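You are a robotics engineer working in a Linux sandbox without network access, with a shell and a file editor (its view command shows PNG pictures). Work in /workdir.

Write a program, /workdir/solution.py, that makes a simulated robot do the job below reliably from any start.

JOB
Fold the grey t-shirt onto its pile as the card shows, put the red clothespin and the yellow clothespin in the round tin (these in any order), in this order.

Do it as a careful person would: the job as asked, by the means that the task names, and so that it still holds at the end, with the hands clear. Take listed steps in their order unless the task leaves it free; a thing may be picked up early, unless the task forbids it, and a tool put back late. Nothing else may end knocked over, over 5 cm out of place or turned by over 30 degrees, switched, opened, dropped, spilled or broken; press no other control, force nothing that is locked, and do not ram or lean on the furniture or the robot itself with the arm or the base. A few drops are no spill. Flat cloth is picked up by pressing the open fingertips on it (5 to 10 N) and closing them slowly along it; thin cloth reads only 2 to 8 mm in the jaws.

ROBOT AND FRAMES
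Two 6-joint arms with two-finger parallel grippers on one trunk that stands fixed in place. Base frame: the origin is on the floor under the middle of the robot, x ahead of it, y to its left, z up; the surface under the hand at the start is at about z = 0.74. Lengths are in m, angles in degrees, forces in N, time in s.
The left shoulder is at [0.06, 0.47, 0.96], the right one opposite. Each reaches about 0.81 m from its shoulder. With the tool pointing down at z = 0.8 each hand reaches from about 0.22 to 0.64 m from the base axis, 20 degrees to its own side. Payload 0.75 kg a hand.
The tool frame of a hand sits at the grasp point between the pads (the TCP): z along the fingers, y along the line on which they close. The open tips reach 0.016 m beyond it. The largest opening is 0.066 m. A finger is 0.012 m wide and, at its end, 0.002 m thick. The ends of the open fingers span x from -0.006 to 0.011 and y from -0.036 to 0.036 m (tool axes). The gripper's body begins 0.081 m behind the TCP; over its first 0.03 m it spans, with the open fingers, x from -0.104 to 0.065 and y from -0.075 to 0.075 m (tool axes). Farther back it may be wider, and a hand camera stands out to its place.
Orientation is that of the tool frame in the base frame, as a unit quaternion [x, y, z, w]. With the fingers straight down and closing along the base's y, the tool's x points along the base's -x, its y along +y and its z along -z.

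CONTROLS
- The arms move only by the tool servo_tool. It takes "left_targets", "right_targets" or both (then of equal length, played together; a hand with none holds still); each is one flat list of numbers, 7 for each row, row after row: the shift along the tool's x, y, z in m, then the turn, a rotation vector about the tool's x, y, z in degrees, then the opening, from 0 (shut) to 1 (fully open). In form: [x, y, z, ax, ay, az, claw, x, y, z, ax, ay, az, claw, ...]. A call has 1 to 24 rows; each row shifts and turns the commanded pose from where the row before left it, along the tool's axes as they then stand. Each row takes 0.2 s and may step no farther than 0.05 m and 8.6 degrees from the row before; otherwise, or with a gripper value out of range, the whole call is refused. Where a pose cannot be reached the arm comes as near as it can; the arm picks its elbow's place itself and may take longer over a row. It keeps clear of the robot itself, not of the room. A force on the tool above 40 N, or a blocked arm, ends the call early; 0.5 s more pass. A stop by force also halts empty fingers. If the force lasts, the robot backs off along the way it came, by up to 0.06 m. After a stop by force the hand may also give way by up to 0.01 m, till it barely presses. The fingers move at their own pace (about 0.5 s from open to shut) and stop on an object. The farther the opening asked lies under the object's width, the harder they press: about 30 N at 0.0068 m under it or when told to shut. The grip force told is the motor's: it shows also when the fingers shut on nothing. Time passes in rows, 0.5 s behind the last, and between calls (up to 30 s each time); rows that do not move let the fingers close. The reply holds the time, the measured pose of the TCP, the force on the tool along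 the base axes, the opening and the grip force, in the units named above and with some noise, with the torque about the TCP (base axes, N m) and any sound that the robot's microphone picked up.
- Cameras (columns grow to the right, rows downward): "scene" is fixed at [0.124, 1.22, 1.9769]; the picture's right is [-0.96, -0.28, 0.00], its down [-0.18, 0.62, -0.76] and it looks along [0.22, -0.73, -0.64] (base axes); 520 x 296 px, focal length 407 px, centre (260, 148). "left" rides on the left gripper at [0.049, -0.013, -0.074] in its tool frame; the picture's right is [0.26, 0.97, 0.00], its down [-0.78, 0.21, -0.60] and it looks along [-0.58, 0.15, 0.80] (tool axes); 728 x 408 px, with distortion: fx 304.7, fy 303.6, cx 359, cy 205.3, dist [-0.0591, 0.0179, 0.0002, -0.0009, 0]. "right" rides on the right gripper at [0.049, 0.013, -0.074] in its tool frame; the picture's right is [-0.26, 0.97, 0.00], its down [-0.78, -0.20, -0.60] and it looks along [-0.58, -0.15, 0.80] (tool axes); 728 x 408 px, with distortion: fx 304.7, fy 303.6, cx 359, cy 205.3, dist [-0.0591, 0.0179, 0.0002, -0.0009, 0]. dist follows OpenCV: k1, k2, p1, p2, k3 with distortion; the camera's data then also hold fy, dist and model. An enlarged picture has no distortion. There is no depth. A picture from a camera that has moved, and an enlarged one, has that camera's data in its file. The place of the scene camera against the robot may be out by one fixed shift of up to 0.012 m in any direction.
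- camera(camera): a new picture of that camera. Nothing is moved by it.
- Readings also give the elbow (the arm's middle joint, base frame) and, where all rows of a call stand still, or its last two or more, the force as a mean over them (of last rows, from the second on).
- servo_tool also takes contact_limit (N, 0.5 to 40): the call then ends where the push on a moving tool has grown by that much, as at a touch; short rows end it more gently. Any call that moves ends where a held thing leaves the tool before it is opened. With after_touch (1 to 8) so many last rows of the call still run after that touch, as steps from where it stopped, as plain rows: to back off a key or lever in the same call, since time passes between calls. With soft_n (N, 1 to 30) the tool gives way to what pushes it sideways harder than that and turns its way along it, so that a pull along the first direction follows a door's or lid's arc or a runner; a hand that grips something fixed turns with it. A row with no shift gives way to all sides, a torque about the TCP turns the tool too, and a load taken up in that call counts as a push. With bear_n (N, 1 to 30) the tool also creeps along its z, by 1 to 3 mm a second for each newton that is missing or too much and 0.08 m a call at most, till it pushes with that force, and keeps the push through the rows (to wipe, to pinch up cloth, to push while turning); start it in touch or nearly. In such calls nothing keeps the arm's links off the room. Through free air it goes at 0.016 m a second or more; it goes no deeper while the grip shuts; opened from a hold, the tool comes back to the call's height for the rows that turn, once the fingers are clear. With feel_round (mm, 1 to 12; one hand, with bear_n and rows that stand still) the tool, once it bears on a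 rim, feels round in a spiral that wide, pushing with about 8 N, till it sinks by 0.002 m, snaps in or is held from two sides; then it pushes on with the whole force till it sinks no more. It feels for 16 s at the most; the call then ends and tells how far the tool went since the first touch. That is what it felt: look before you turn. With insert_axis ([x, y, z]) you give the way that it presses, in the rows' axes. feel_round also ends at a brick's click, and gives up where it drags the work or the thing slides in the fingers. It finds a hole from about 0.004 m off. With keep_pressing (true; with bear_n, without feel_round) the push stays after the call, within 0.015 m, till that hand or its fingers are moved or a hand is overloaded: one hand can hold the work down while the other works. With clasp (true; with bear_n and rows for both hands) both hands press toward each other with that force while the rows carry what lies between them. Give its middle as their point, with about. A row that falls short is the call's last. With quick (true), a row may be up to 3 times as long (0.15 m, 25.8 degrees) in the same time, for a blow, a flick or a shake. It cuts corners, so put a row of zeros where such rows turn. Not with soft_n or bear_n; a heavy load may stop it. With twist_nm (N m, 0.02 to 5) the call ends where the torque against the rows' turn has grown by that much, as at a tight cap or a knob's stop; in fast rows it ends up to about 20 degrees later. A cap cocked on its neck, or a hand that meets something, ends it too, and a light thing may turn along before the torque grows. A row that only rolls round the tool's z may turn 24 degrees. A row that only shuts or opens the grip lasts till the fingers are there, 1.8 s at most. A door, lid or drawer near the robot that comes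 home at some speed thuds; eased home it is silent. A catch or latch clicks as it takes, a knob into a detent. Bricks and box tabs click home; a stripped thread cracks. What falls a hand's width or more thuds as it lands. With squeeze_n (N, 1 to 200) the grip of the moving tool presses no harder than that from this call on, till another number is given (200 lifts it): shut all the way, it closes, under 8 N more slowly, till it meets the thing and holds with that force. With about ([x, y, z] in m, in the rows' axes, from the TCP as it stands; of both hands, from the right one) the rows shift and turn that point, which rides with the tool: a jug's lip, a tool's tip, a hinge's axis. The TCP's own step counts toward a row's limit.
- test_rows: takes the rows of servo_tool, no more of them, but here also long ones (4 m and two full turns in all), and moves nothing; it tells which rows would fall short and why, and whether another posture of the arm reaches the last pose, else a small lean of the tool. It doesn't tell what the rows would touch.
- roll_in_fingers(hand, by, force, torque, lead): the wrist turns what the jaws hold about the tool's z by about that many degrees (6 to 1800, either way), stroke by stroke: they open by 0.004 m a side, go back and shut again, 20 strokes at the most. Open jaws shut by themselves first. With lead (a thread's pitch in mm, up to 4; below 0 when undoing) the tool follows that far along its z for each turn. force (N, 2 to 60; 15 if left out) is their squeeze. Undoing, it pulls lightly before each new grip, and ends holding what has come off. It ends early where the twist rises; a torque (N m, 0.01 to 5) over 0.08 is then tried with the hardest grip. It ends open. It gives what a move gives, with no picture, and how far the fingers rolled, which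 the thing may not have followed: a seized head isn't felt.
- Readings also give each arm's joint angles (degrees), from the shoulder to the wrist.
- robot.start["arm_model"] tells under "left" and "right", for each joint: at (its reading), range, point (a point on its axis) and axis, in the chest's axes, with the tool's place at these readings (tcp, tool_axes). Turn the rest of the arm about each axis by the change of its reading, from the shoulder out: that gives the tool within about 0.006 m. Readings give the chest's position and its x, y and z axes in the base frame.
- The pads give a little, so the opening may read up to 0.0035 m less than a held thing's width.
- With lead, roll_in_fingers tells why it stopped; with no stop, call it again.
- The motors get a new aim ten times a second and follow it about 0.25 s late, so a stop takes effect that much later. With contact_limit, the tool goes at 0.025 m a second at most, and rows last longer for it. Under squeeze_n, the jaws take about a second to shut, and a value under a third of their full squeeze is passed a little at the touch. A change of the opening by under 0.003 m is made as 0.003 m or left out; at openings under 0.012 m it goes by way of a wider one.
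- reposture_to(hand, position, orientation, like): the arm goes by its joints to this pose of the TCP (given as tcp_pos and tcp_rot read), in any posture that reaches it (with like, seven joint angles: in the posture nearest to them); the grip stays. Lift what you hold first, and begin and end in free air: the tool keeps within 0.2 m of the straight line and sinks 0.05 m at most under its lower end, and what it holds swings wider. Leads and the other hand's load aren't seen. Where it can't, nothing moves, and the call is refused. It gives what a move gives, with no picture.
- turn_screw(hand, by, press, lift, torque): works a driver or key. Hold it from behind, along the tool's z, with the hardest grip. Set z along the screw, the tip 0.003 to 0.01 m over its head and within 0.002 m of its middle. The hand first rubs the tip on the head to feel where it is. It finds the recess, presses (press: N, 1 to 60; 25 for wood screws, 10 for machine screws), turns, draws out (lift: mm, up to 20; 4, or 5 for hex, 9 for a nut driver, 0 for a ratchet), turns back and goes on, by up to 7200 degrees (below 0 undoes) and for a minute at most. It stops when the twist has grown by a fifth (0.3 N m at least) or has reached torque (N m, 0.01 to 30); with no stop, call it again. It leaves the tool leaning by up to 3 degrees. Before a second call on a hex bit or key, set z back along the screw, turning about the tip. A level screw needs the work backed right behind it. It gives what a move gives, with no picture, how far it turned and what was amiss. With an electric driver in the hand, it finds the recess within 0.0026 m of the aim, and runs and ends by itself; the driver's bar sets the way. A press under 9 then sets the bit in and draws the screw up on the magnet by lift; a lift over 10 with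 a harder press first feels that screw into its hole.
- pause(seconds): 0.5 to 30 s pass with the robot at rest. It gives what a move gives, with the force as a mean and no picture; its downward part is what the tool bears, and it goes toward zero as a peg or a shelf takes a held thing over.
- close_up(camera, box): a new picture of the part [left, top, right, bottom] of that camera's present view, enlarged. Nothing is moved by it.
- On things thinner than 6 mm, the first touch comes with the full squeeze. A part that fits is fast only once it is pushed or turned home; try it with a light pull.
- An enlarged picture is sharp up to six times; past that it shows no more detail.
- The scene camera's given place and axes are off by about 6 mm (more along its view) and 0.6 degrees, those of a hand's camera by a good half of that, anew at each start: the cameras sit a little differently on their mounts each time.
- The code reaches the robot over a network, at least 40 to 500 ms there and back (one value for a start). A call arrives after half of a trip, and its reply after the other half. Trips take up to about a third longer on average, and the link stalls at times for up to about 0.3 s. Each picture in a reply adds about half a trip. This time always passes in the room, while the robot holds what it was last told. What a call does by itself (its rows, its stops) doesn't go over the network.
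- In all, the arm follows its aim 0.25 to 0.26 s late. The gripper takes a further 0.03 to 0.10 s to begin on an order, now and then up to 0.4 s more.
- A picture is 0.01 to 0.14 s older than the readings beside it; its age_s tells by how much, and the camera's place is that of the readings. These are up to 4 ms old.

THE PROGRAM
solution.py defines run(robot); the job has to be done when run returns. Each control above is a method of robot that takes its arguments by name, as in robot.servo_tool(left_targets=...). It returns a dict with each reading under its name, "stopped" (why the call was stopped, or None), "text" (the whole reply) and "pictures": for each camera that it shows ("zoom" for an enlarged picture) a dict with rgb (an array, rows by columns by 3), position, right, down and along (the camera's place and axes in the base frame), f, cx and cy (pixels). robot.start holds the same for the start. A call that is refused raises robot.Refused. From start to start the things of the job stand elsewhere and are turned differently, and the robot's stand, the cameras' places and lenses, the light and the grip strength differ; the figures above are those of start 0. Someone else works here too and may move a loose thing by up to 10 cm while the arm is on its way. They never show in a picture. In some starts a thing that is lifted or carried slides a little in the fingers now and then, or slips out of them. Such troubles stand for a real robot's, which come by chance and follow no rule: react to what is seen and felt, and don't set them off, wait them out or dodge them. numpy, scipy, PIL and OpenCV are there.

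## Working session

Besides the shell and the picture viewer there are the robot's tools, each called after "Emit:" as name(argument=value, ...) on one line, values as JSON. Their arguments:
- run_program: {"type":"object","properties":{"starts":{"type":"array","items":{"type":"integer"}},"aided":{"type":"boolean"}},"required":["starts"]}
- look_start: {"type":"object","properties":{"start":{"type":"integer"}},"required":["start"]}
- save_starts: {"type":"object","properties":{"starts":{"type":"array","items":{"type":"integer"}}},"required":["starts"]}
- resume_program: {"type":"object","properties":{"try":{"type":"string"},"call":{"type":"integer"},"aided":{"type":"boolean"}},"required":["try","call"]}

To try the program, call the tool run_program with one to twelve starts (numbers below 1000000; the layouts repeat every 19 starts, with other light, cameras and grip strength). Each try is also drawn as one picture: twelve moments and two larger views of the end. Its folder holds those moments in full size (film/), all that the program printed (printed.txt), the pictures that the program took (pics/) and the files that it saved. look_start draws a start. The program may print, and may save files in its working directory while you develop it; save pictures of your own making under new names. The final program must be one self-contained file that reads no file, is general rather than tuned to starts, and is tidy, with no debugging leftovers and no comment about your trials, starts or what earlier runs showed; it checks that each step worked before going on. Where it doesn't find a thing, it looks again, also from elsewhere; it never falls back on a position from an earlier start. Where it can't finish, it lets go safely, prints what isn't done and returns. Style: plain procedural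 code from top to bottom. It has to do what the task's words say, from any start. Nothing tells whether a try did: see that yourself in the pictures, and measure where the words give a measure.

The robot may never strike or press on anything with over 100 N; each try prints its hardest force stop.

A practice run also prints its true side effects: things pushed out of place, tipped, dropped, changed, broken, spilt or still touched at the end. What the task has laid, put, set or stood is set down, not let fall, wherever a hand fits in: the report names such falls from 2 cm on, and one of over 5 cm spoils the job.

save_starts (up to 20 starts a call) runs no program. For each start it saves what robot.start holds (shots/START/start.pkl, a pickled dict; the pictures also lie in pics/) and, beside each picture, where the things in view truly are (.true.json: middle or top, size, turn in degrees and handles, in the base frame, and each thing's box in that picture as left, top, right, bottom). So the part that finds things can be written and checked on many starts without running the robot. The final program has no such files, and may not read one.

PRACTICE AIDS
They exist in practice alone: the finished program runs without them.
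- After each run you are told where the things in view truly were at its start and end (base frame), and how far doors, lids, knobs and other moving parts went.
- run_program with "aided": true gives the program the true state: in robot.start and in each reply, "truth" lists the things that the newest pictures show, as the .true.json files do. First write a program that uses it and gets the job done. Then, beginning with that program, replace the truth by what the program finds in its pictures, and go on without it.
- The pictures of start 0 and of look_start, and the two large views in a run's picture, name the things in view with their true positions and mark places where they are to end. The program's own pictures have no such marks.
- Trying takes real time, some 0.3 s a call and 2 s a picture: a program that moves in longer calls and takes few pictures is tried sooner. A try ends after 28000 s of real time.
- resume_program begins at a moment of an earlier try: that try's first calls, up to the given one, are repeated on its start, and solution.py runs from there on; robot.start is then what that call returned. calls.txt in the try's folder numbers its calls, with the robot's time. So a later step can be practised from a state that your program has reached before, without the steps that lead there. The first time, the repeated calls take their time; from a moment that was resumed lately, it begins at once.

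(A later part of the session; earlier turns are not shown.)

```bash
cd /workdir; cat src/f_pile.py dev/wrap.py dev/var1.py dev/dbg.py dev/build.sh
```

```text
# ---------------------------------------------------------------- looking at the pile

PILE_TOP, PILE_PRINT = 0.041, -0.054
# Top views of the pile: how far each spot lies to the left of its middle, and toward its collars.
SIDEWAYS, ALONG = np.meshgrid(np.arange(-0.15, 0.15, CELL), np.arange(-0.16, 0.16, CELL))
LEVELS = np.arange(-0.026, 0.09, 0.002)


def on_pile(sideways, along):
    """The place so far to the left of the pile's middle and so far toward its collars."""
    collar = S["pile"]["collar"]
    return S["pile"]["middle"] + np.multiply.outer(sideways, across(collar)) + np.multiply.outer(along, collar)


def pile_pose(lean, swing):
    """Waypoint from which the right hand's camera sees the pile clear of its fingers."""
    azimuth = bearing("right", S["pile"]["middle"])
    R = tipped(tool(heading(S["pile"]["collar"]) + 105, lean, azimuth), swing, azimuth + 90)
    sight = 0.56 * vec(-0.225, -0.103, 0.969) + vec(0.049, 0.013, -0.074)
    return at(on_pile(0, -0.018), TABLE + PILE_TOP) - R @ sight, R, 1.0


def pile_views():
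    """Three enlarged pictures of the pile from different sides."""
    rise(["right"], 0.15)
    lean = next((lean for lean in range(0, 30, 2) if all(reaches("right", *pile_pose(lean, swing)[:2])
                                                         for swing in (-11, 11))), 30)
    views = []
    for pose in (pile_pose(lean, 11), pile_pose(lean + 9, 0), pile_pose(lean, -11)):
        move({"right": pose}, {"rows": 2})
        picture = call("close_up", camera="right", box=[185, 0, 505, 180])["pictures"]["zoom"]
        views.append({"hand": "right", "picture": dict(picture, fy=picture["f"], dist=[0] * 5), "other": where("left"),
                      "joints": read_joints("right", S["reply"]), "clear": np.ones(picture["rgb"].shape[:2], np.uint8)})
    return views


def measure_bare_pile():
    """Place the pile finely by its print, note by how much each view misplaces it, and keep its heights."""
    views, offsets = pile_views(), []
    for view in views:
        mark = chart(view, TABLE + PILE_TOP)["yellow"] & spot_of(on_pile(0, -0.04), 0.11)
        offsets.append(GRID[mark].mean(0) - on_pile(0, PILE_PRINT) if area(mark) > 0.004 else np.zeros(2))
    S["pile"]["middle"] = S["pile"]["middle"] + np.mean(offsets, axis=0)
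    S["misplaced"] = offsets - np.mean(offsets, axis=0)
    S["bare"] = np.minimum(cv2.medianBlur(relief(views)[0].astype(np.float32), 5), 0.002)


def seen_at_levels(view, offset):
    """A view laid onto each level over the pile: the grain that it shows, and where it shows cloth and print."""
    rgb = view["picture"]["rgb"].astype(np.float32) + 3
    grain = np.log(rgb.mean(2))
    grain = cv2.GaussianBlur(grain, (0, 0), 1.4) - cv2.GaussianBlur(grain, (0, 0), 4.5)
    grain /= np.sqrt(cv2.GaussianBlur(grain * grain, (0, 0), 4.0) + 1e-5)
    chart(view, TABLE)
    c = tones(cv2.GaussianBlur(rgb, (0, 0), 1.0), view["wood"])
    cloth = grown(grown(((c["warm"] < -0.3) & (c["light"] < -0.25)) | c["yellow"], 0.006), -0.006)
    cloth = filled(max(blobs(cloth), key=lambda blob: (filled(blob) & c["yellow"]).sum(), default=cloth))
    image, xy = np.dstack([grain, cloth, c["yellow"]]).astype(np.float32), on_pile(SIDEWAYS, ALONG) + offset
    pixels = [pixels_of(view, np.dstack([xy, np.full(ALONG.shape, TABLE + PILE_TOP + z)]))[0] for z in LEVELS]
    return np.array([cv2.remap(image, p, None, cv2.INTER_LINEAR) for p in pixels])


def smoothest(cost):
    """For each spot the cheapest level, where steps to the neighbours cost extra (semi-global matching)."""
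    total = np.zeros_like(cost)
    for axis, way in itertools.product((0, 1), (1, -1)):
        path = np.zeros_like(cost.swapaxes(0, axis)[0])
        for line, sums in zip(cost.swapaxes(0, axis)[::way], total.swapaxes(0, axis)[::way]):
            path = np.minimum(path - path.min(1, keepdims=True), 2.5)
            wide = np.pad(path, ((0, 0), (2, 2)), mode="edge")
            path = line + np.min([path, wide[:, 1:-3] + 0.15, wide[:, 3:-1] + 0.15, wide[:, :-4] + 0.4, wide[:, 4:] + 0.4], 0)
            sums += path
    return total.argmin(2)


def relief(views):
    """Top views of the pile: the level at which the views agree, and where that shows the print."""
    grain, cloth, mark = np.moveaxis([seen_at_levels(*pair) for pair in zip(views, S["misplaced"])], -1, 0)
    match = np.mean([a * b for a, b in itertools.combinations(grain, 2)], axis=0)
    match = np.array([cv2.GaussianBlur(level, (0, 0), 2.0) for level in match])
    cost = np.where(cloth.min(0) > 0.5, -np.minimum(match, 0.8), 1.0)
    cost[0] = 0.05
    level = cv2.medianBlur(smoothest(np.moveaxis(cost, 0, -1)).astype(np.uint8), 5)
    body = filled(blobs(grown(grown(level > 0, -0.006), 0.006) | (np.hypot(SIDEWAYS, ALONG) < 0.05))[0])
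    return LEVELS[level * body], np.take_along_axis(mark.mean(0), level[None].astype(int), 0)[0] > 0.5


def see_on_pile():
    """The shirt on the pile: where it lies, how high, how thick in the main, and the line of its print."""
    heights, mark = relief(pile_views())
    heights = cv2.morphologyEx(heights, cv2.MORPH_OPEN, disc(0.004))
    inner = (np.abs(SIDEWAYS) < 0.08) & (np.abs(ALONG) < 0.09)
    mask = filled(blobs(grown(grown(heights > S["bare"] + 0.007, -0.004), 0.004) | (np.hypot(SIDEWAYS, ALONG) < 0.01))[0])
    look = {"mask": mask, "heights": heights, "level": np.median(heights[inner]), "line": np.poly1d(0), "front": False}
    points = np.dstack([SIDEWAYS, ALONG])
    for core in blobs(grown(mark & mask, -0.008))[:1]:
        picture = points[grown(core, 0.012) & mark]
        lettering = points[mark & mask & (np.abs(ALONG - picture[:, 1].mean() + 0.06) < 0.022)]
        if len(lettering) > 100:
            tip = picture[picture[:, 1] > np.percentile(picture[:, 1], 90)].mean(0)
            foot = np.percentile(lettering[:, 0], (2, 98)).mean(), lettering[:, 1].mean()
            look.update(front=True, line=np.poly1d(np.polyfit((tip[1], foot[1]), (tip[0], foot[0]), 1)))
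    return look


def past_rim(look, spot, outward):
    """How far the shirt reaches past a stretch of the pile's rim: where it is short, and where it is long."""
    points = np.dstack([SIDEWAYS, ALONG]) - spot
    within = look["mask"] & (np.abs(points @ across(outward)) < 0.04)
    reach = np.where(within, points @ outward, -1).max(axis=abs(outward[0]))
    return np.percentile(reach[reach > -1], (30, 90)) if within.any() else vec(-0.05, -0.05)


def past_end(look, end):
    """How far the shirt reaches past the pile's collar end (1) or its other end (-1), in the mean."""
    return np.mean([past_rim(look, (sideways, 0.121 * end), (0, end)) for sideways in (0.045, -0.045)])


# ---------------------------------------------------------------- onto the pile

# Stretches of the pile's rim: the middle of each, and the way out.
RIM = [((0.104 * side, along), (side, 0)) for side in (1, -1) for along in (0.05, -0.055)] \
    + [((sideways, -0.118), (0, -1)) for sideways in (0.045, -0.045)]
# Heights over the pile and forces at the start and the end of a stroke.
GENTLE, FIRM = ((0.011, 1.0),) * 2, ((0.006, 2.5),) * 2


def over_pile(along, above):
    return {"right": held_at("right", on_pile(0, along), PILE_TOP + above), "step": 0.03}


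def take_by_fold(fold, up, size, floor):
    """Take the folded shirt by the middle of its fold, deep, so that it hangs wide."""
    if not pinch({"right": (fold + 0.03 * up, heading(up), 0)}, width=1.0, floor=floor + 0.003, thickness=0.0055):
        return False
    hang = size - 0.048
    return move({"right": held_at("right", fold + 0.45 * hang * up, floor + 0.7 * hang), "step": 0.035},
                {"right": held_at("right", fold + 0.55 * hang * up, hang + 0.1), "step": 0.035})


def draw_onto_pile(size):
    """Lower the hanging shirt along a curve that keeps it taut, with its collar at the pile's far edge."""
    hang, far_edge, release = size - 0.048, size / 2 - 0.023, 0.075
    if not move(over_pile(far_edge + 0.04, hang + 0.05), {"rows": 3}) or not holds("right"):
        return False
    heights, spans = hang * vec(0.1, 0.4, 0.67, 0.89, 1.0), hang * vec(0.97, 0.81, 0.55, 0.2, 0.0)
    move(*[over_pile(far_edge + 0.04 * (above - release) / (hang - release) - np.interp(above, heights, spans), above)
           for above in (*heights[:1:-1], release)])
    let_go("right")
    return True


def put_on_pile(shirt, box):
    """Take the folded shirt by its fold, turn it over as it hangs and draw it onto the pile."""
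    if "bare" not in S:
        measure_bare_pile()
    up, fold = box["up"], end_of(shirt["mask"], box, -1)
    points = GRID[shirt["mask"]] - fold
    fold = fold + across(up) * np.percentile(points[np.abs(points @ up - 0.05) < 0.025] @ across(up), (1, 99)).mean()
    if not take_by_fold(fold, up, box["length"], 0.0):
        return False
    S["folds"] = 0
    S["closing"]["right"] += wrap(heading(-S["pile"]["collar"]) - heading(up))
    return draw_onto_pile(box["length"])


def lay_again(look, size):
    """Lift the shirt off the pile by its fold and lay it anew."""
    near = look["mask"] & (ALONG < ALONG[look["mask"]].min() + 0.08)
    fold = on_pile(np.percentile(SIDEWAYS[near], (1, 99)).mean(), -0.121 - past_end(look, -1))
    return take_by_fold(fold, S["pile"]["collar"], size, PILE_TOP) and draw_onto_pile(size)


def stroke(start, shift, touch):
    """Draw the shut fingertips over the shirt on the pile, and look at it again."""
    ends = on_pile(*start), on_pile(*(start + shift))
    R = pinch_axes("right", max(ends, key=lambda xy: span("right", xy)), heading(ends[1] - ends[0]), 30)
    if R is not None and all(clears_stand(tips_at(xy, PILE_TOP, R)[0], R) for xy in ends) \
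            and move(*[{"right": tips_at(ends[0], PILE_TOP + z, R, 0.0)} for z in (0.13, 0.08, 0.065)]):
        first, last = [tips_at(xy, PILE_TOP + above, R)[0] for xy, (above, _) in zip(ends, touch)]
        first, last = [p + np.clip(lag("right"), -0.012, 0.012) + pressing("right", p, R, force)
                       for p, (_, force) in zip((first, last), touch)]
        move({"right": (first, None, None), "rows": 3}, {"right": (last, None, None), "step": 0.015},
             {"rows": 1}, {"right": (last + 0.07 * UP, None, None), "rows": 2})
    return see_on_pile()


def pull_aside(look, along, more, side=None):
    """A stroke that takes the print's line so much beyond the pile's middle, or to a given side."""
    off = look["line"](along)
    side = side or (1 if off < 0 else -1)
    return vec(off + 0.045 * side, along), vec(side * min(max(-off * side, 0) + more, 0.05), 0), GENTLE


def sweep(look, peak):
    """A stroke that skims the shirt toward a corner and lays down what stands up there."""
    outward = unit(np.where(peak > 0, 1, -1) * vec(1, abs(peak[1]) > 0.015 or abs(peak[0]) < 0.05))
    line = peak - np.arange(0.012, 0.06, CELL)[:, None] * outward
    cells = np.round((line - (SIDEWAYS[0, 0], ALONG[0, 0])) / CELL).astype(int)
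    foot = line[np.argmin(np.maximum(look["heights"][cells[:, 1], cells[:, 0]], look["level"] + 0.004))] - 0.008 * outward
    travel = np.min((vec(0.1, 0.115) - foot * np.sign(outward)) / np.maximum(np.abs(outward), 1e-3))
    return foot, travel * outward, ((look["level"], 0.0), (look["level"] - 0.007, 0.0))


def faults(look):
    """What isn't neat: {name: (size against what may pass, the stroke that mends it)}."""
    top = np.argmax(np.where(look["mask"], cv2.blur(look["heights"], (5, 5)), 0))
    peak = vec(SIDEWAYS.flat[top], ALONG.flat[top])
    mend = sweep(look, peak)
    if abs(peak[0]) < (0.06 if peak[1] > 0 else 0.03):
        mend = pull_aside(look, np.clip(peak[1], -0.075, 0.08), 0.012)
    found = {"bump": ((look["heights"].flat[top] - look["level"]) / 0.021, mend)}
    off = (past_end(look, 1) - past_end(look, -1)) / 2
    way = -np.sign(off)
    found["along"] = abs(off) / 0.014, (vec(0, off + 0.065 * way), vec(0, way * min(abs(off) + 0.003, 0.035)), FIRM)
    for along in (0.08, -0.07):
        found["aside", along] = abs(look["line"](along)) / 0.017, pull_aside(look, along, 0.003)
    for spot, outward in RIM:
        short, long = past_rim(look, spot, outward)
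        spot, outward = vec(*spot), vec(*outward)
        found["short", *spot] = -short / 0.02, (spot + (short - 0.03) * outward, min(-short, 0.035) * outward, FIRM)
        found["long", *spot] = long / 0.018, (spot - 0.008 * outward, -min(long, 0.03) * outward, FIRM)
    return found


def smooth_on_pile():
    """Lay down raised corners, spread the shirt to both sides, then mend what is left. Gives the last look."""
    look = see_on_pile()
    for _ in range(2):
        size, mend = faults(look)["bump"]
        if size > 0.7 and mend[2] != GENTLE:
            look = stroke(*mend)
    for along, most in ((0.08, 4), (-0.07, 3)):
        side = None
        for n in range(most * look["front"]):
            before, mend = look["line"](along), pull_aside(look, along, 0.02, side)
            look, side = stroke(*mend), -np.sign(mend[1][0])
            if n > 0 and abs(mend[1][0]) - abs(look["line"](along) - before) < 0.012:
                break
    tried = []
    for _ in range(8):
        left = {name: fault for name, fault in faults(look).items() if tried.count(name) < 2}
        name = max(left, key=lambda name: left[name][0])
        if left[name][0] < 0.7:
            break
        tried.append(name)
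        look = stroke(*left[name][1])
    return look


def is_neat(look):
    return look["front"] and max(size for size, _ in faults(look).values()) < 1


def fold_shirt():
    """Spread the shirt, fold it as the card shows and put it on its pile. Each step goes by what is seen."""
    S["face up"], S["folds"] = False, 0
    for _ in range(24):
        put_down()
        shirt = see_shirt(*HANDS, thick=S["folds"] == 3)
        if shirt is None:
            return False
        box, fit = box_of(shirt["mask"]), fit_pattern(shirt, range(70, 115, 2), S["spot"][0] + 0.08)
        S["face up"] |= shows_print(shirt)
        folds = 0 if shows_print(shirt) else S["folds"]
        if folds == 3 and 0.21 < box["length"] < 0.28 and box["width"] < 0.245 and box["full"] > 0.82:
            if put_on_pile(shirt, box):
                look = smooth_on_pile()
                if not is_neat(look) and lay_again(look, box["length"]):
                    look = smooth_on_pile()
                return is_neat(look)
        elif folds >= 2 and 0.42 < box["length"] < 0.5 and 0.17 < box["width"] < 0.235 and box["full"] > 0.88:
            fold_hem(shirt, box)
        elif folds >= 1 and near_fold(shirt, fit) is not None:
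            fold_far_side(shirt, fit)
        elif lies_open(shirt, fit):
            turn_over(shirt, fit)
        else:
            S["folds"] = 0
            open_out(shirt)
    return False
# ---- development wrappers
LIMIT = 4500
_call2 = call
def call(name, **a):
    if time.time() - T0 > LIMIT and not S.get("over"):
        S["over"] = 1; raise RuntimeError("time")
    return _call2(name, **a)
def tr(tag=""):
    t = [t for t in S.get("truth") or [] if t["name"] == "grey t-shirt"]
    if t: note(tag, {k: v for k, v in t[0].items() if k not in ("name", "box")})
def snap(tag, centre=(0.45, 0.0, 0.85), r=0.42):
    c = S["robot"].start["pictures"].get("scene") or S.get("scene")
    if c is None: c = call("camera", camera="scene")["pictures"]["scene"]
    S["scene"] = c
    d = (vec(*centre) - c["position"]) @ np.array([c["right"], c["down"], c["along"]]).T
    u, v, s = c["cx"] + c["f"] * d[0] / d[2], c["cy"] + c["f"] * d[1] / d[2], c["f"] * r / d[2]
    H, W = c["rgb"].shape[:2]
    box = [int(max(u - s, 0)), int(max(v - 0.75 * s, 0)), int(min(u + s, W)), int(min(v + 0.75 * s, H))]
    try:
        im = call("close_up", camera="scene", box=box)["pictures"]["zoom"]["rgb"]
        cv2.imwrite(f"{len(LOG):03d}_{tag}.jpg", im[..., ::-1])
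    except S["robot"].Refused as e: note("snap refused", e)
def state(): return {k: v for k, v in S.items() if k not in ("robot", "reply", "scene")}
_find_shirt = find_shirt
def find_shirt(views, *a, **k):
    if "things" in S: keep("see", (views, state())); tr("see")
    if S.get("snaps") == 2 and len(views) == 2: snap("flat", (0.42, 0.02, 0.75), 0.26)
    return _find_shirt(views, *a, **k)
def logged(name, show=lambda r: r, after=None):
    f = globals()[name]
    def g(*a, **k):
        note(">", name)
        r = f(*a, **k)
        note("<", name, show(r))
        if after: after()
        return r
    globals()[name] = g
_fit = fit_pattern
def fit_pattern(*a):
    f = _fit(*a)
    note("fit", round(heading(f["up"])), f["hem"], "gap", round(f["gap"], 4), "edge", round(f["edge"], 2), "print", round(area(a[0]["print"]), 4))
    return f
_try = try_pinch
def try_pinch(grips, *a):
    t = time.time(); _try(grips, *a)
    note("pinch", a, "real", round(time.time() - t), [(h, g[0], round(S["closing"].get(h, 0)), "lean", round(np.degrees(np.arccos(min(1, -where(h)[1][2, 2])))), "op", opening(h), S["reply"][h + "_grasp_force"], "tips", fingertips(*where(h))) for h, g in grips.items()])
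_move = move
def move(*way, **k):
    ok = _move(*way, **k)
    if k: return ok
    held = [h for h in HANDS if holds(h) and h in S["closing"] and S.get("snaps")]
    if held and any(h in w for w in way for h in held) and max(height(h) for h in held) > 0.15:
        p = np.mean([fingertips(*where(h)) for h in held], axis=0)
        snap("hang", (p[0], p[1], (p[2] + TABLE) / 2), 0.42 if len(held) > 1 else 0.28)
    return ok
_let_go = let_go
def let_go(*hands):
    if hands and S.get("snaps") == 2 and holds(*hands):
        p = np.mean([fingertips(*where(h)) for h in hands], axis=0); snap("release", p + (0.04, 0, 0), 0.3)
        note("release at", [fingertips(*where(h)) for h in hands], [opening(h) for h in hands])
    _let_go(*hands)
def setsnaps(n): return lambda: S.update(snaps=n)
for n in ("take_from_heap", "take_corner", "take_tail", "open_out", "near_fold", "fold_far_side", "fold_hem", "bring", "put_in_tin", "is_in_tin", "fold_shirt"): logged(n)
logged("box_of", lambda b: "L %.3f W %.3f F %.2f" % (b["length"], b["width"], b["full"]))
_pile_views = pile_views
def pile_views():
    S["snaps"] = 0
    views = _pile_views()
    keep("zoom", ([{k: v for k, v in view.items() if k != "clear"} for view in views], state())); tr("pile")
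    return views
_see_on_pile = see_on_pile
def see_on_pile():
    look = _see_on_pile()
    note("faults", "level %.3f" % look["level"], look["front"], [(k if isinstance(k, str) else " ".join(map(str, k)), round(float(v[0]), 2)) for k, v in sorted(faults(look).items(), key=lambda kv: -kv[1][0])[:4]])
    return look
_stroke = stroke
def stroke(*a):
    note("stroke", vec(*a[0], *a[1], *a[2][0], *a[2][1])); return _stroke(*a)
_smooth = smooth_on_pile
def smooth_on_pile():
    r = _smooth(); snap("pile", at(S["pile"]["middle"], 0.78), 0.2); return r
logged("measure_bare_pile", lambda r: (S["misplaced"], S["pile"]["middle"]), after=lambda: S.update(snaps=2))
logged("lay_again")
logged("put_on_pile")
logged("far_corner", lambda r: (r[0], r[1]["gap"]))
logged("clear_work_area", lambda r: S["things"], after=setsnaps(1))
_near = turn_over
def turn_over(*a):
    S["snaps"] = 2; note("> turn_over, face up", S["face up"]); r = _near(*a); note("< turn_over", r); return r
_lay = lay
def lay(*a):
    r = _lay(*a); note("lay", a, r, "apart %.3f" % hands_apart(), [(opening(h), S["reply"][h + "_force"]) for h in HANDS]); return r
_run = run
def run(robot):
    try:
        variant(startno()); _run(robot)
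    except Exception:
        import traceback
        note(traceback.format_exc()); print("EXC")
    finally:
        dump()
STARTS = [0, 3, 4, 6, 7, 9, 10, 11, 12, 14, 16, 17]
def variant(k):
    i = (STARTS + [k]).index(k) % 12
    V["kept"] = [(0, 0), (14, 0.05)][i % 2]
    print(list(V.values()))
# ---- development only
import os, pickle, time, json
_call = call
LOG = []
T0 = time.time()
def call(name, **arguments):
    t = time.time()
    reply = _call(name, **arguments)
    LOG.append((name, arguments, {k: v for k, v in reply.items() if k != "pictures"}, time.time() - t))
    if reply.get("truth"): S["truth"] = reply["truth"]
    if reply.get("stopped") or "out of reach" in reply.get("text", ""):
        note("STOP", name, reply.get("stopped"), reply["text"][:160].replace("\n", " "), reply["text"][-200:].replace("\n", " "))
    return reply
def note(*a):
    with np.printoptions(precision=4, suppress=True, linewidth=200), open("notes.txt", "a") as f:
        print(f"#{len(LOG)} t={S['reply']['t']:.0f} real={time.time()-T0:.0f}", *a, file=f)
def keep(name, obj):
    pickle.dump(obj, open(f"{len(LOG):03d}_{name}.pkl", "wb"))
def startno():
    import re
    return int(re.search(r"start(\d+)", os.getcwd()).group(1))
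def thing(name, truth=None):
    for t in truth or S["truth"]:
        if t["name"] == name: return t
def dump():
    pickle.dump(LOG, open("log.pkl", "wb"))
#!/bin/bash
# build.sh parts... -> solution.py
cd /workdir; : > solution.py; for f in "$@"; do cat $f >> solution.py; printf '\n\n' >> solution.py; done; python3 -m py_compile solution.py
```

```bash
cd /workdir; cat /tmp/e.py; cat dev/eff.py; cat dev/eff2.py; cat dev/wipes.py; ls runs | tail -15
```

```text
import sys,glob,os,re; sys.path.insert(0,'/workdir/dev')
from wipes import *
run=sys.argv[1]; ims=[]
for k in sys.argv[2].split(','):
    n=len(numbers(run,k))-1; V=loadz(run,k,n)
    im=V[1]['picture']['rgb'][...,::-1]; im=(255*(im/255)**.75).astype(np.uint8)[:, 130:600].copy(); cv2.putText(im,k,(4,24),0,.9,(0,0,255),2); ims.append(im)
    t=[t for t in S.get('truth',[]) if t['name']=='grey t-shirt']
    if t: print(k,{a:b for a,b in t[0].items() if a in('top_z','size','lies_open')})
mont(ims,'/workdir/v/a.png',4,390)
import sys; sys.path.insert(0,'/workdir/dev')
from wipes import *
run=sys.argv[1]; D={}
for k in sys.argv[2].split(','):
    W=strokes(run,k); nums=numbers(run,k); D[k]=[]
    for n in range(1,len(nums)):
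        V=loadz(run,k,n); look=look_from(V); w=[w for c,w in W if nums[n]<=c<(nums+[9999])[n+1]]
        D[k].append(dict(look=look,bare=S['bare'],stroke=w[0] if w else None,n=n,call=nums[n],pile=S['pile']['middle'],collar=S['pile']['collar']))
pickle.dump(D,open(f'/tmp/looks{run}.pkl','wb'))
import sys; sys.path.insert(0,'/workdir/dev')
from st3 import *
D=pickle.load(open(f'/tmp/looks{sys.argv[1]}.pkl','rb'))
def feats(l): return 1000*vec(l['line'](.08),l['line'](-.07),past_end(l,1),past_end(l,-1),*[past_rim(l,s,o).mean() for s,o in RIM[:4]],l['level'],cv2.blur(l['heights'],(5,5))[20:-20,20:-20].max())
print('          lineC lineF  endC endF  Lc Lf Rc Rf  lvl top')
for k,rows in D.items():
    print('==',k,rows[0]['pile'],round(heading(rows[0]['collar'])))
    for r in rows:
        w=r['stroke']; print('%2d'%r['n'],' '.join('%4d'%round(x) for x in feats(r['look'])),'' if w is None else ' (%4d,%4d)+(%3d,%3d) F%.1f'%(*(1000*w[:4]),w[5]))
"""wipes.py run starts [which] [cols] [mode]: looks at the pile with the next stroke drawn; which = all | ends | i,j,k"""
import sys; sys.path.insert(0,'/workdir/dev')
from st3 import *
import re
def loadz(run,k,n):
    V=load(run,k,'zoom',n)
    for v in V: v.setdefault('clear',np.ones(v['picture']['rgb'].shape[:2],np.uint8))
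    return V
def strokes(run,k):
    return [(int(m[1]),np.array([float(x) for x in m[2].split()])) for m in re.finditer(r'#(\d+) .* stroke \[(.*?)\]',open(f'/workdir/runs/{run}_start{k}/notes.txt').read())]
def numbers(run,k): return [int(os.path.basename(f)[:3]) for f in sorted(glob.glob(f'/workdir/runs/{run}_start{k}/*_zoom.pkl'))]
if __name__=='__main__':
    run=sys.argv[1]; which=sys.argv[3] if len(sys.argv)>3 else 'all'; cols=int(sys.argv[4]) if len(sys.argv)>4 else 8; mode=sys.argv[5] if len(sys.argv)>5 else 'both'; ims=[]
    for k in sys.argv[2].split(','):
        W=strokes(run,k); nums=numbers(run,k)
        ns={'all':range(1,len(nums)),'ends':(1,len(nums)-1),'last':(len(nums)-1,),'first':(1,)}.get(which) or [int(x) for x in which.split(',')]
        for n in ns:
            if not 0<n<len(nums): continue
            V=loadz(run,k,n); look=look_from(V); w=[w for c,w in W if nums[n]<=c<(nums+[9999])[n+1]]
            t=tiles(V,look,f'{k}:{n}',(w[0][:2],w[0][2:4]) if w else None)
            f=worst(faults(look),1)[0]; cv2.putText(t[0],f'{f[0][:12]} {f[1]}',(3,312),0,.5,(0,0,255),1,cv2.LINE_AA)
            if w: cv2.putText(t[0],'%.1f'%w[0][5],(250,16),0,.5,(255,0,255),1,cv2.LINE_AA)
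            ims+=t if mode=='both' else [t[mode=='h']]
    mont(ims,'/workdir/v/a.png',cols,1560//cols)
017_start4
017_start6
017_start8
018_start0
018_start10
018_start11
018_start12
018_start14
018_start16
018_start17
018_start3
018_start4
018_start6
018_start7
018_start9
```

```bash
cd /workdir; python /tmp/e.py 018 3,4,6,7,9,10,11,12,14,16,17; python dev/eff2.py 018
```

```text
3 {'top_z': 0.816, 'lies_open': 0.31}
4 {'top_z': 0.818, 'lies_open': 0.27}
6 {'top_z': 0.825, 'lies_open': 0.28}
7 {'top_z': 0.815, 'lies_open': 0.27}
9 {'top_z': 0.813, 'lies_open': 0.27}
10 {'top_z': 0.823, 'lies_open': 0.27}
11 {'top_z': 0.816, 'lies_open': 0.27}
12 {'top_z': 0.82, 'lies_open': 0.28}
14 {'top_z': 0.82, 'lies_open': 0.28}
16 {'top_z': 0.819, 'lies_open': 0.27}
17 {'top_z': 0.823, 'lies_open': 0.27}
          lineC lineF  endC endF  Lc Lf Rc Rf  lvl top
== 3 [ 0.434 -0.613] 25
 1   -2   13   13   -3   -1    1   -5   -9   34   52  (  43,  80)+( 22,  0) F1.0
 2    5   13   14   -4    4    4   -5   -9   32   50  ( -39,  80)+(-25,  0) F1.0
 3   -6   13   17   -4    3    3    7   -9   32   40  (  38,  80)+( 26,  0) F1.0
 4    7   14   14   -5   10    6    4   -9   32   40  ( -37,  80)+(-27,  0) F1.0
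 5   -4   13   16   -3    9    4    6   -9   30   39  ( -31, -70)+(-33,  0) F1.0
 6  -10   -4   14   -5    6  -12   13    7   28   38  (  40, -70)+( 24,  0) F1.0
 7   -8    7   13   -3    7   -1   12    4   28   38  ( -38, -70)+(-26,  0) F1.0
 8  -11   -4   13    0    5  -14   15   11   26   38  ( -96,  50)+( 16,  0) F2.5
 9   -9   -6   13   -2    5  -14   16   12   26   36  ( -96,  50)+( 16,  0) F2.5
10   -9   -6   12   -2    5  -14   15   12   28   40  (  58, -55)+( 16,  0) F2.5
11   -8    2   12   -2    6   -7   15   10   26   38 
== 4 [ 0.398 -0.715] 6
 1   12   11    0   -6   -1    1   -9   -9   32   42  ( -33,  80)+(-31,  0) F1.0
 2   -8    5    4   -9   -5   -1   -3   -7   34   42  (  36,  80)+( 28,  0) F1.0
 3    8   10    5   -7    1    0   -8   -8   32   40  ( -37,  80)+(-27,  0) F1.0
 4   -6    6    7   -7   -7   -1   -1   -7   32   40  (  39,  80)+( 25,  0) F1.0
 5    6    8    9   -6   -3    0   -5   -7   30   40  ( -36, -70)+(-28,  0) F1.0
 6    1   -7    7   -7  -12  -17   -4    6   30   46  (  37, -70)+( 27,  0) F1.0
 7    6    4    7   -6   -6   -1   -3    2   30   38  ( -41, -70)+(-23,  0) F1.0
 8    2  -11    5   -2  -12  -13   -3   14   28   38  ( -96, -55)+( 16,  0) F2.5
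 9   -1   -8    6   -1  -14  -14   -3   13   28   38  ( -96, -55)+( 16,  0) F2.5
10   -1   -7    5   -1  -11  -13   -3   12   30   38 
== 6 [ 0.415 -0.46 ] 4
 1  -14    3    7  -23  -11   -1   -4  -27   38   69  (   5,   1)+(-105,-105) F0.0
 2  -15  -15    3   -1  -10   -6    1   -3   34   46  (  30,  80)+( 34,  0) F1.0
 3    8  -11    6    2    0   -2    1   -3   32   44  ( -36,  80)+(-28,  0) F1.0
 4   -6  -13    8    2  -12   -4   10   -2   32   44  (  39,  80)+( 26,  0) F1.0
 5    6  -10    8    3    3   -2    7   -2   32   44  ( -38,  80)+(-26,  0) F1.0
 6   -4  -13    9    2  -10   -4   13    0   30   42  (  31, -70)+( 33,  0) F1.0
 7    1    5    2   11    0    9   10   -9   28   43  ( -40, -70)+(-25,  0) F1.0
== 7 [ 0.447 -0.608] 4
 1    8   14    6   19   -1   -4  -15  -16   32   46  ( -37,  80)+(-27,  0) F1.0
 2   -7   12    6   21   -5   -2   -8  -14   30   46  (  38,  80)+( 27,  0) F1.0
 3    4   13    7   20   -3   -4  -12  -15   30   48  ( -40,  80)+(-24,  0) F1.0
 4   -6   12    8   21   -4   -2   -8  -15   30   44  (  39,  80)+( 25,  0) F1.0
 5    0   13    7   18   -4   -4  -10  -15   30   47  ( -32, -70)+(-32,  0) F1.0
 6  -10   -3    5   19   -9   -4  -10   -9   28   45  (  41, -70)+( 23,  0) F1.0
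 7   -5    4    4   22   -6   -5   -9  -11   28   44  ( -41, -70)+(-23,  0) F1.0
 8  -12   -6    3   20  -10   -8  -10   -9   28   42  (  45,-110)+(  0, 24) F2.5
 9  -12   -5   16   13  -16  -14    5   -5   28   46  ( -45,-110)+(  0, 20) F2.5
10   -8   -6   22    6  -13  -11    3   -8   28   44  (  58, -55)+( 16,  0) F2.5
11   -9   -3   21    6  -13   -8    3   -8   28   46  (  39,   8)+( 17,  0) F1.0
12    0    1   20    6   -3   -9   -2   -8   26   40  ( -45,-110)+(  0, 16) F2.5
13    0    0   21    5   -3   -9   -2   -8   28   44  ( -44,  10)+(-12,  0) F1.0
14   -4   -2   21    5  -10  -12    3   -8   26   40 
== 9 [ 0.501 -0.531] -16
 1    0    0  -12  -26   -9  -17   -7   -7   38   66  (   7, -31)+( 83,-83) F0.0
 2   14   16  -15   26   -8   -1  -10   -5   30   46  ( -31,  80)+(-33,  0) F1.0
 3    6   14  -15   24   -8   -1   -6   -5   28   42  (  50,  80)+( 20,  0) F1.0
 4   10   15  -15   24   -8   -1   -6   -5   28   48  ( -34,  80)+(-30,  0) F1.0
 5    0   12  -15   25  -10   -2   -5   -2   28   42  (  45,  80)+( 20,  0) F1.0
 6    6   13  -15   24   -8   -1   -4   -2   28   50  ( -31, -70)+(-33,  0) F1.0
 7   -6   -7  -16   31  -10  -16    1   13   28   40  (  38, -70)+( 26,  0) F1.0
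 8    6    2  -17   29  -10  -12   -1   12   26   40  ( -43, -70)+(-21,  0) F1.0
 9   -4   -7  -17   27  -10  -15    2   16   26   38  ( -45,-110)+(  0, 30) F2.5
10    1   -7   28    0    0  -16    2   17   26   38  ( -96, -55)+( 22,  0) F2.5
11   -1   -6   27    9    0  -14    2   17   26   57  (  44,  74)+( 13,  0) F1.0
12    1   -5   27   12    1  -17    2   16   26   42  (  39, -75)+( 17,  0) F1.0
13    3   -5   28   10    1  -19    2   16   26   41  (  45,-110)+(  0, 22) F2.5
14    0   -3   27    9    1  -20    2   16   26   36  ( -96, -55)+( 20,  0) F2.5
15    2    0   28    9    4  -13    1    9   26   36  (  56, -55)+( 18,  0) F2.5
16    7    2   28   12    5  -13    1    8   26   40  ( -45,-110)+(  0, 22) F2.5
17    3    2   28   13    5  -14    1    8   24   36 
== 10 [ 0.429 -0.729] 30
 1   -4   30    0   -9   -8   -8  -13   -7   40   64  ( -12, -10)+(-88,-88) F0.0
 2    6   -6   -6    1   -9  -13   -9    4   34   46  ( -39,  80)+(-25,  0) F1.0
 3  -13   -9   -2    1   -7  -13   -5    7   34   44  (  31,  80)+( 33,  0) F1.0
 4   13   -4   -5    1    3  -12   -7    3   32   46  (  40, -70)+( 24,  0) F1.0
 5   14    8   -6    1    5   -4  -13    1   30   46  ( -37, -70)+(-27,  0) F1.0
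 6    7   -9   -8    7   -1   -8   -2   13   30   42  (  45,-110)+(  0, 18) F2.5
 7    7  -10   -8    5    1  -11   -2   14   30   44  (  45,-110)+(  0, 18) F2.5
 8    9  -10   -8    5    1  -12   -3   13   30   42  ( -96, -55)+( 14,  0) F2.5
 9    9   -9   -9    5    0  -13   -2   14   30   42  ( -96, -55)+( 16,  0) F2.5
10    6   -4   -8    7   -1  -11   -3   13   30   44  ( -60,  50)+(-14,  0) F2.5
11   -7   -9   -3    7   -7  -10   -2   17   30   42  ( -60,  50)+(-14,  0) F2.5
12  -15  -11   -3    7  -10  -11   -1   17   30   42  (  30,  80)+( 17,  0) F1.0
13   -6  -10   -3    7   -8  -12    0   17   30   40 
== 11 [ 0.495 -0.516] 17
 1    1    8    8    3   -5    5  -14  -13   36   50  ( -43,  80)+(-21,  0) F1.0
 2  -13    7    8    3  -11    2   -7  -11   36   52  (  32,  80)+( 32,  0) F1.0
 3    5    8    8    3   -1    6  -11  -13   34   48  ( -40,  80)+(-24,  0) F1.0
 4   -9    7    8    5   -9    3  -12  -10   32   46  ( -38, -70)+(-26,  0) F1.0
 5  -14   -5    7   11  -10   -2   -3   -3   30   42  (  40, -70)+( 24,  0) F1.0
 6  -10    3    5   12   -9    2   -6   -6   30   42  ( -42, -70)+(-22,  0) F1.0
 7  -16   -8    3   14   -5   -4   -2    1   30   41  (  45,-110)+(  0, 20) F2.5
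 8  -14   -9   20    6  -19  -12   14    1   30   40  (  54,  50)+( 20,  0) F2.5
 9   -6   -7   20    7  -14  -14   15    2   28   39  ( -96,  50)+( 16,  0) F2.5
10   -9   -8   20    7  -15  -14   15    3   28   39  ( -96,  50)+( 16,  0) F2.5
11   -9   -9   20    9  -16  -16   15    3   28   38  (  58,  50)+( 16,  0) F2.5
12   -7   -9   20    9  -15  -14   14    3   28   40  (  45,-110)+(  0, 14) F2.5
13   -7   -9   20    9  -15  -14   14    2   28   39  ( -45,-110)+(  0, 14) F2.5
14   -5   -8   20    8  -15  -14   15    2   28   38  ( -45,-110)+(  0, 14) F2.5
15   -5   -8   20    8  -15  -14   14    1   28   38 
== 12 [ 0.405 -0.509] 17
 1  -15   -4   -6   13  -18   -1  -13   -8   40   50  (  30,  80)+( 34,  0) F1.0
 2    2    1   -6   15    0    3  -14  -10   38   50  ( -42,  80)+(-22,  0) F1.0
 3  -10   -3   -2   16   -2    2   -8   -7   36   48  (  42, -70)+( 22,  0) F1.0
 4   -7    6   -4   18    1   10   -9  -11   32   48  ( -38, -70)+(-26,  0) F1.0
 5  -14   -7   -6   22   -3    5   -7   -4   28   46  (  38, -70)+( 26,  0) F1.0
 6  -12    6   -6   22    2   14  -11  -13   28   43  (  45,-110)+(  0, 28) F2.5
 7  -19    5   20    7   -2   12   17   -7   28   46  (  26,  80)+( 21,  0) F1.0
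 8  -16    6   20    6    0   13   17  -10   28   46  ( -96,  50)+( 18,  0) F2.5
 9  -14    6   20    6    0   13   16   -9   28   46  ( -96,  50)+( 18,  0) F2.5
10  -13    6   19    7    1   13   15  -11   28   44  (  96, -55)+(-14,  0) F2.5
11  -13    1   20    6   -1    6   17   -3   28   44  (  45,-110)+(  0, 16) F2.5
12  -12    0   20    6   -1    6   17   -2   28   48  (  38,  16)+( 18,  0) F1.0
13   -2    2   21    5    2    7   17   -4   30   48  (  45,  10)+( 12,  0) F1.0
14    2    5   21    5    4    9   17    1   30   47 
== 14 [ 0.457 -0.573] 5
 1  -25   -2   13   -7  -11    5   -7   -9   34   48  (  20,  80)+( 44,  0) F1.0
 2   10    9   12  -12   12    9  -13  -19   34   54  ( -35,  80)+(-29,  0) F1.0
 3  -16    1   15   -9    6    6   -9  -14   32   46  ( -43, -70)+(-21,  0) F1.0
 4  -15   -5   15   -6    6    5   -7   -7   30   44  (  40, -70)+( 24,  0) F1.0
 5  -12    6   15   -1    8   15  -11  -13   28   44  ( -39, -70)+(-25,  0) F1.0
 6  -12   -4   15   -1    7   10   -9   -8   28   42  (  32,  80)+( 15,  0) F1.0
 7   -9   -2   15   -1    9   10  -10   -9   28   42 
== 16 [ 0.546 -0.47 ] 0
 1    0    0  -15  -21   -8  -18  -12   -9   36   74  ( -45, -75)+(-12,  0) F1.0
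 2    0    0  -16   -8   -8  -17  -10   -9   36   72  (  39, -43)+( 60,-60) F0.0
 3   -5   38  -21   15  -10   -8  -13  -21   32   66  (  -6, -70)+(-41,  0) F1.0
 4   13   -5  -24   21   -8  -17  -10    2   28   50  (   0,  42)+(  0, 26) F2.5
 5    9   -6  -14   24  -12  -20  -10    3   28   44  (  45,-110)+(  0, 30) F2.5
 6    4   -6   22   15  -18  -16   14    8   26   43  (  45,-110)+(  0, 22) F2.5
 7    3   -6   23   13  -18  -12   15    8   26   42  (  55,  50)+( 18,  0) F2.5
 8    7   -4   23   16  -10  -15   16    8   26   42  ( -45,-110)+(  0, 20) F2.5
 9    8   -6   26    8  -10  -11   14   10   26   42 
== 17 [ 0.465 -0.631] -5
 1    2   -3  -10    9  -13   -8  -12    2   36   64  ( -43,  80)+(-21,  0) F1.0
 2  -14   -6   -2    9  -12   -7  -11    3   34   56  (  31,  80)+( 33,  0) F1.0
 3   -6   -5   -2    9  -12   -9  -11    3   32   54  ( -50,  80)+(-20,  0) F1.0
 4  -14   -7    0   10  -10   -8   -8    4   32   54  (  37, -70)+( 27,  0) F1.0
 5   -3    2   -1   10  -10   -3   -9    0   30   54  ( -43, -70)+(-21,  0) F1.0
 6   -9   -7   -4   13   -9   -8  -11    7   28   54  (  37, -70)+( 27,  0) F1.0
 7    1   -1   -5   14  -10   -4   -9    2   30   54  (  44, -10)+( 12,  0) F1.0
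 8    1   -1   -6   15  -10   -3  -10    2   28   54  (  44,  -8)+( 12,  0) F1.0
 9    3   -1   -6   14  -10   -3   -9    4   28   52  (  45,-110)+(  0, 20) F2.5
10   -2   -2    6   10  -14   -6    3    3   28   52  (  45,-110)+(  0, 18) F2.5
11   -5   -3   12    5  -17   -5    7    5   28   55  (  56,  50)+( 18,  0) F2.5
12    2   -2   13    4  -16   -9    7    5   30   54  (  57,  50)+( 16,  0) F2.5
13    6   -2   12    3  -16   -9    7    5   30   50  (  57, -55)+( 16,  0) F2.5
14    6    2   13    4  -17   -2    7    5   30   49 
```

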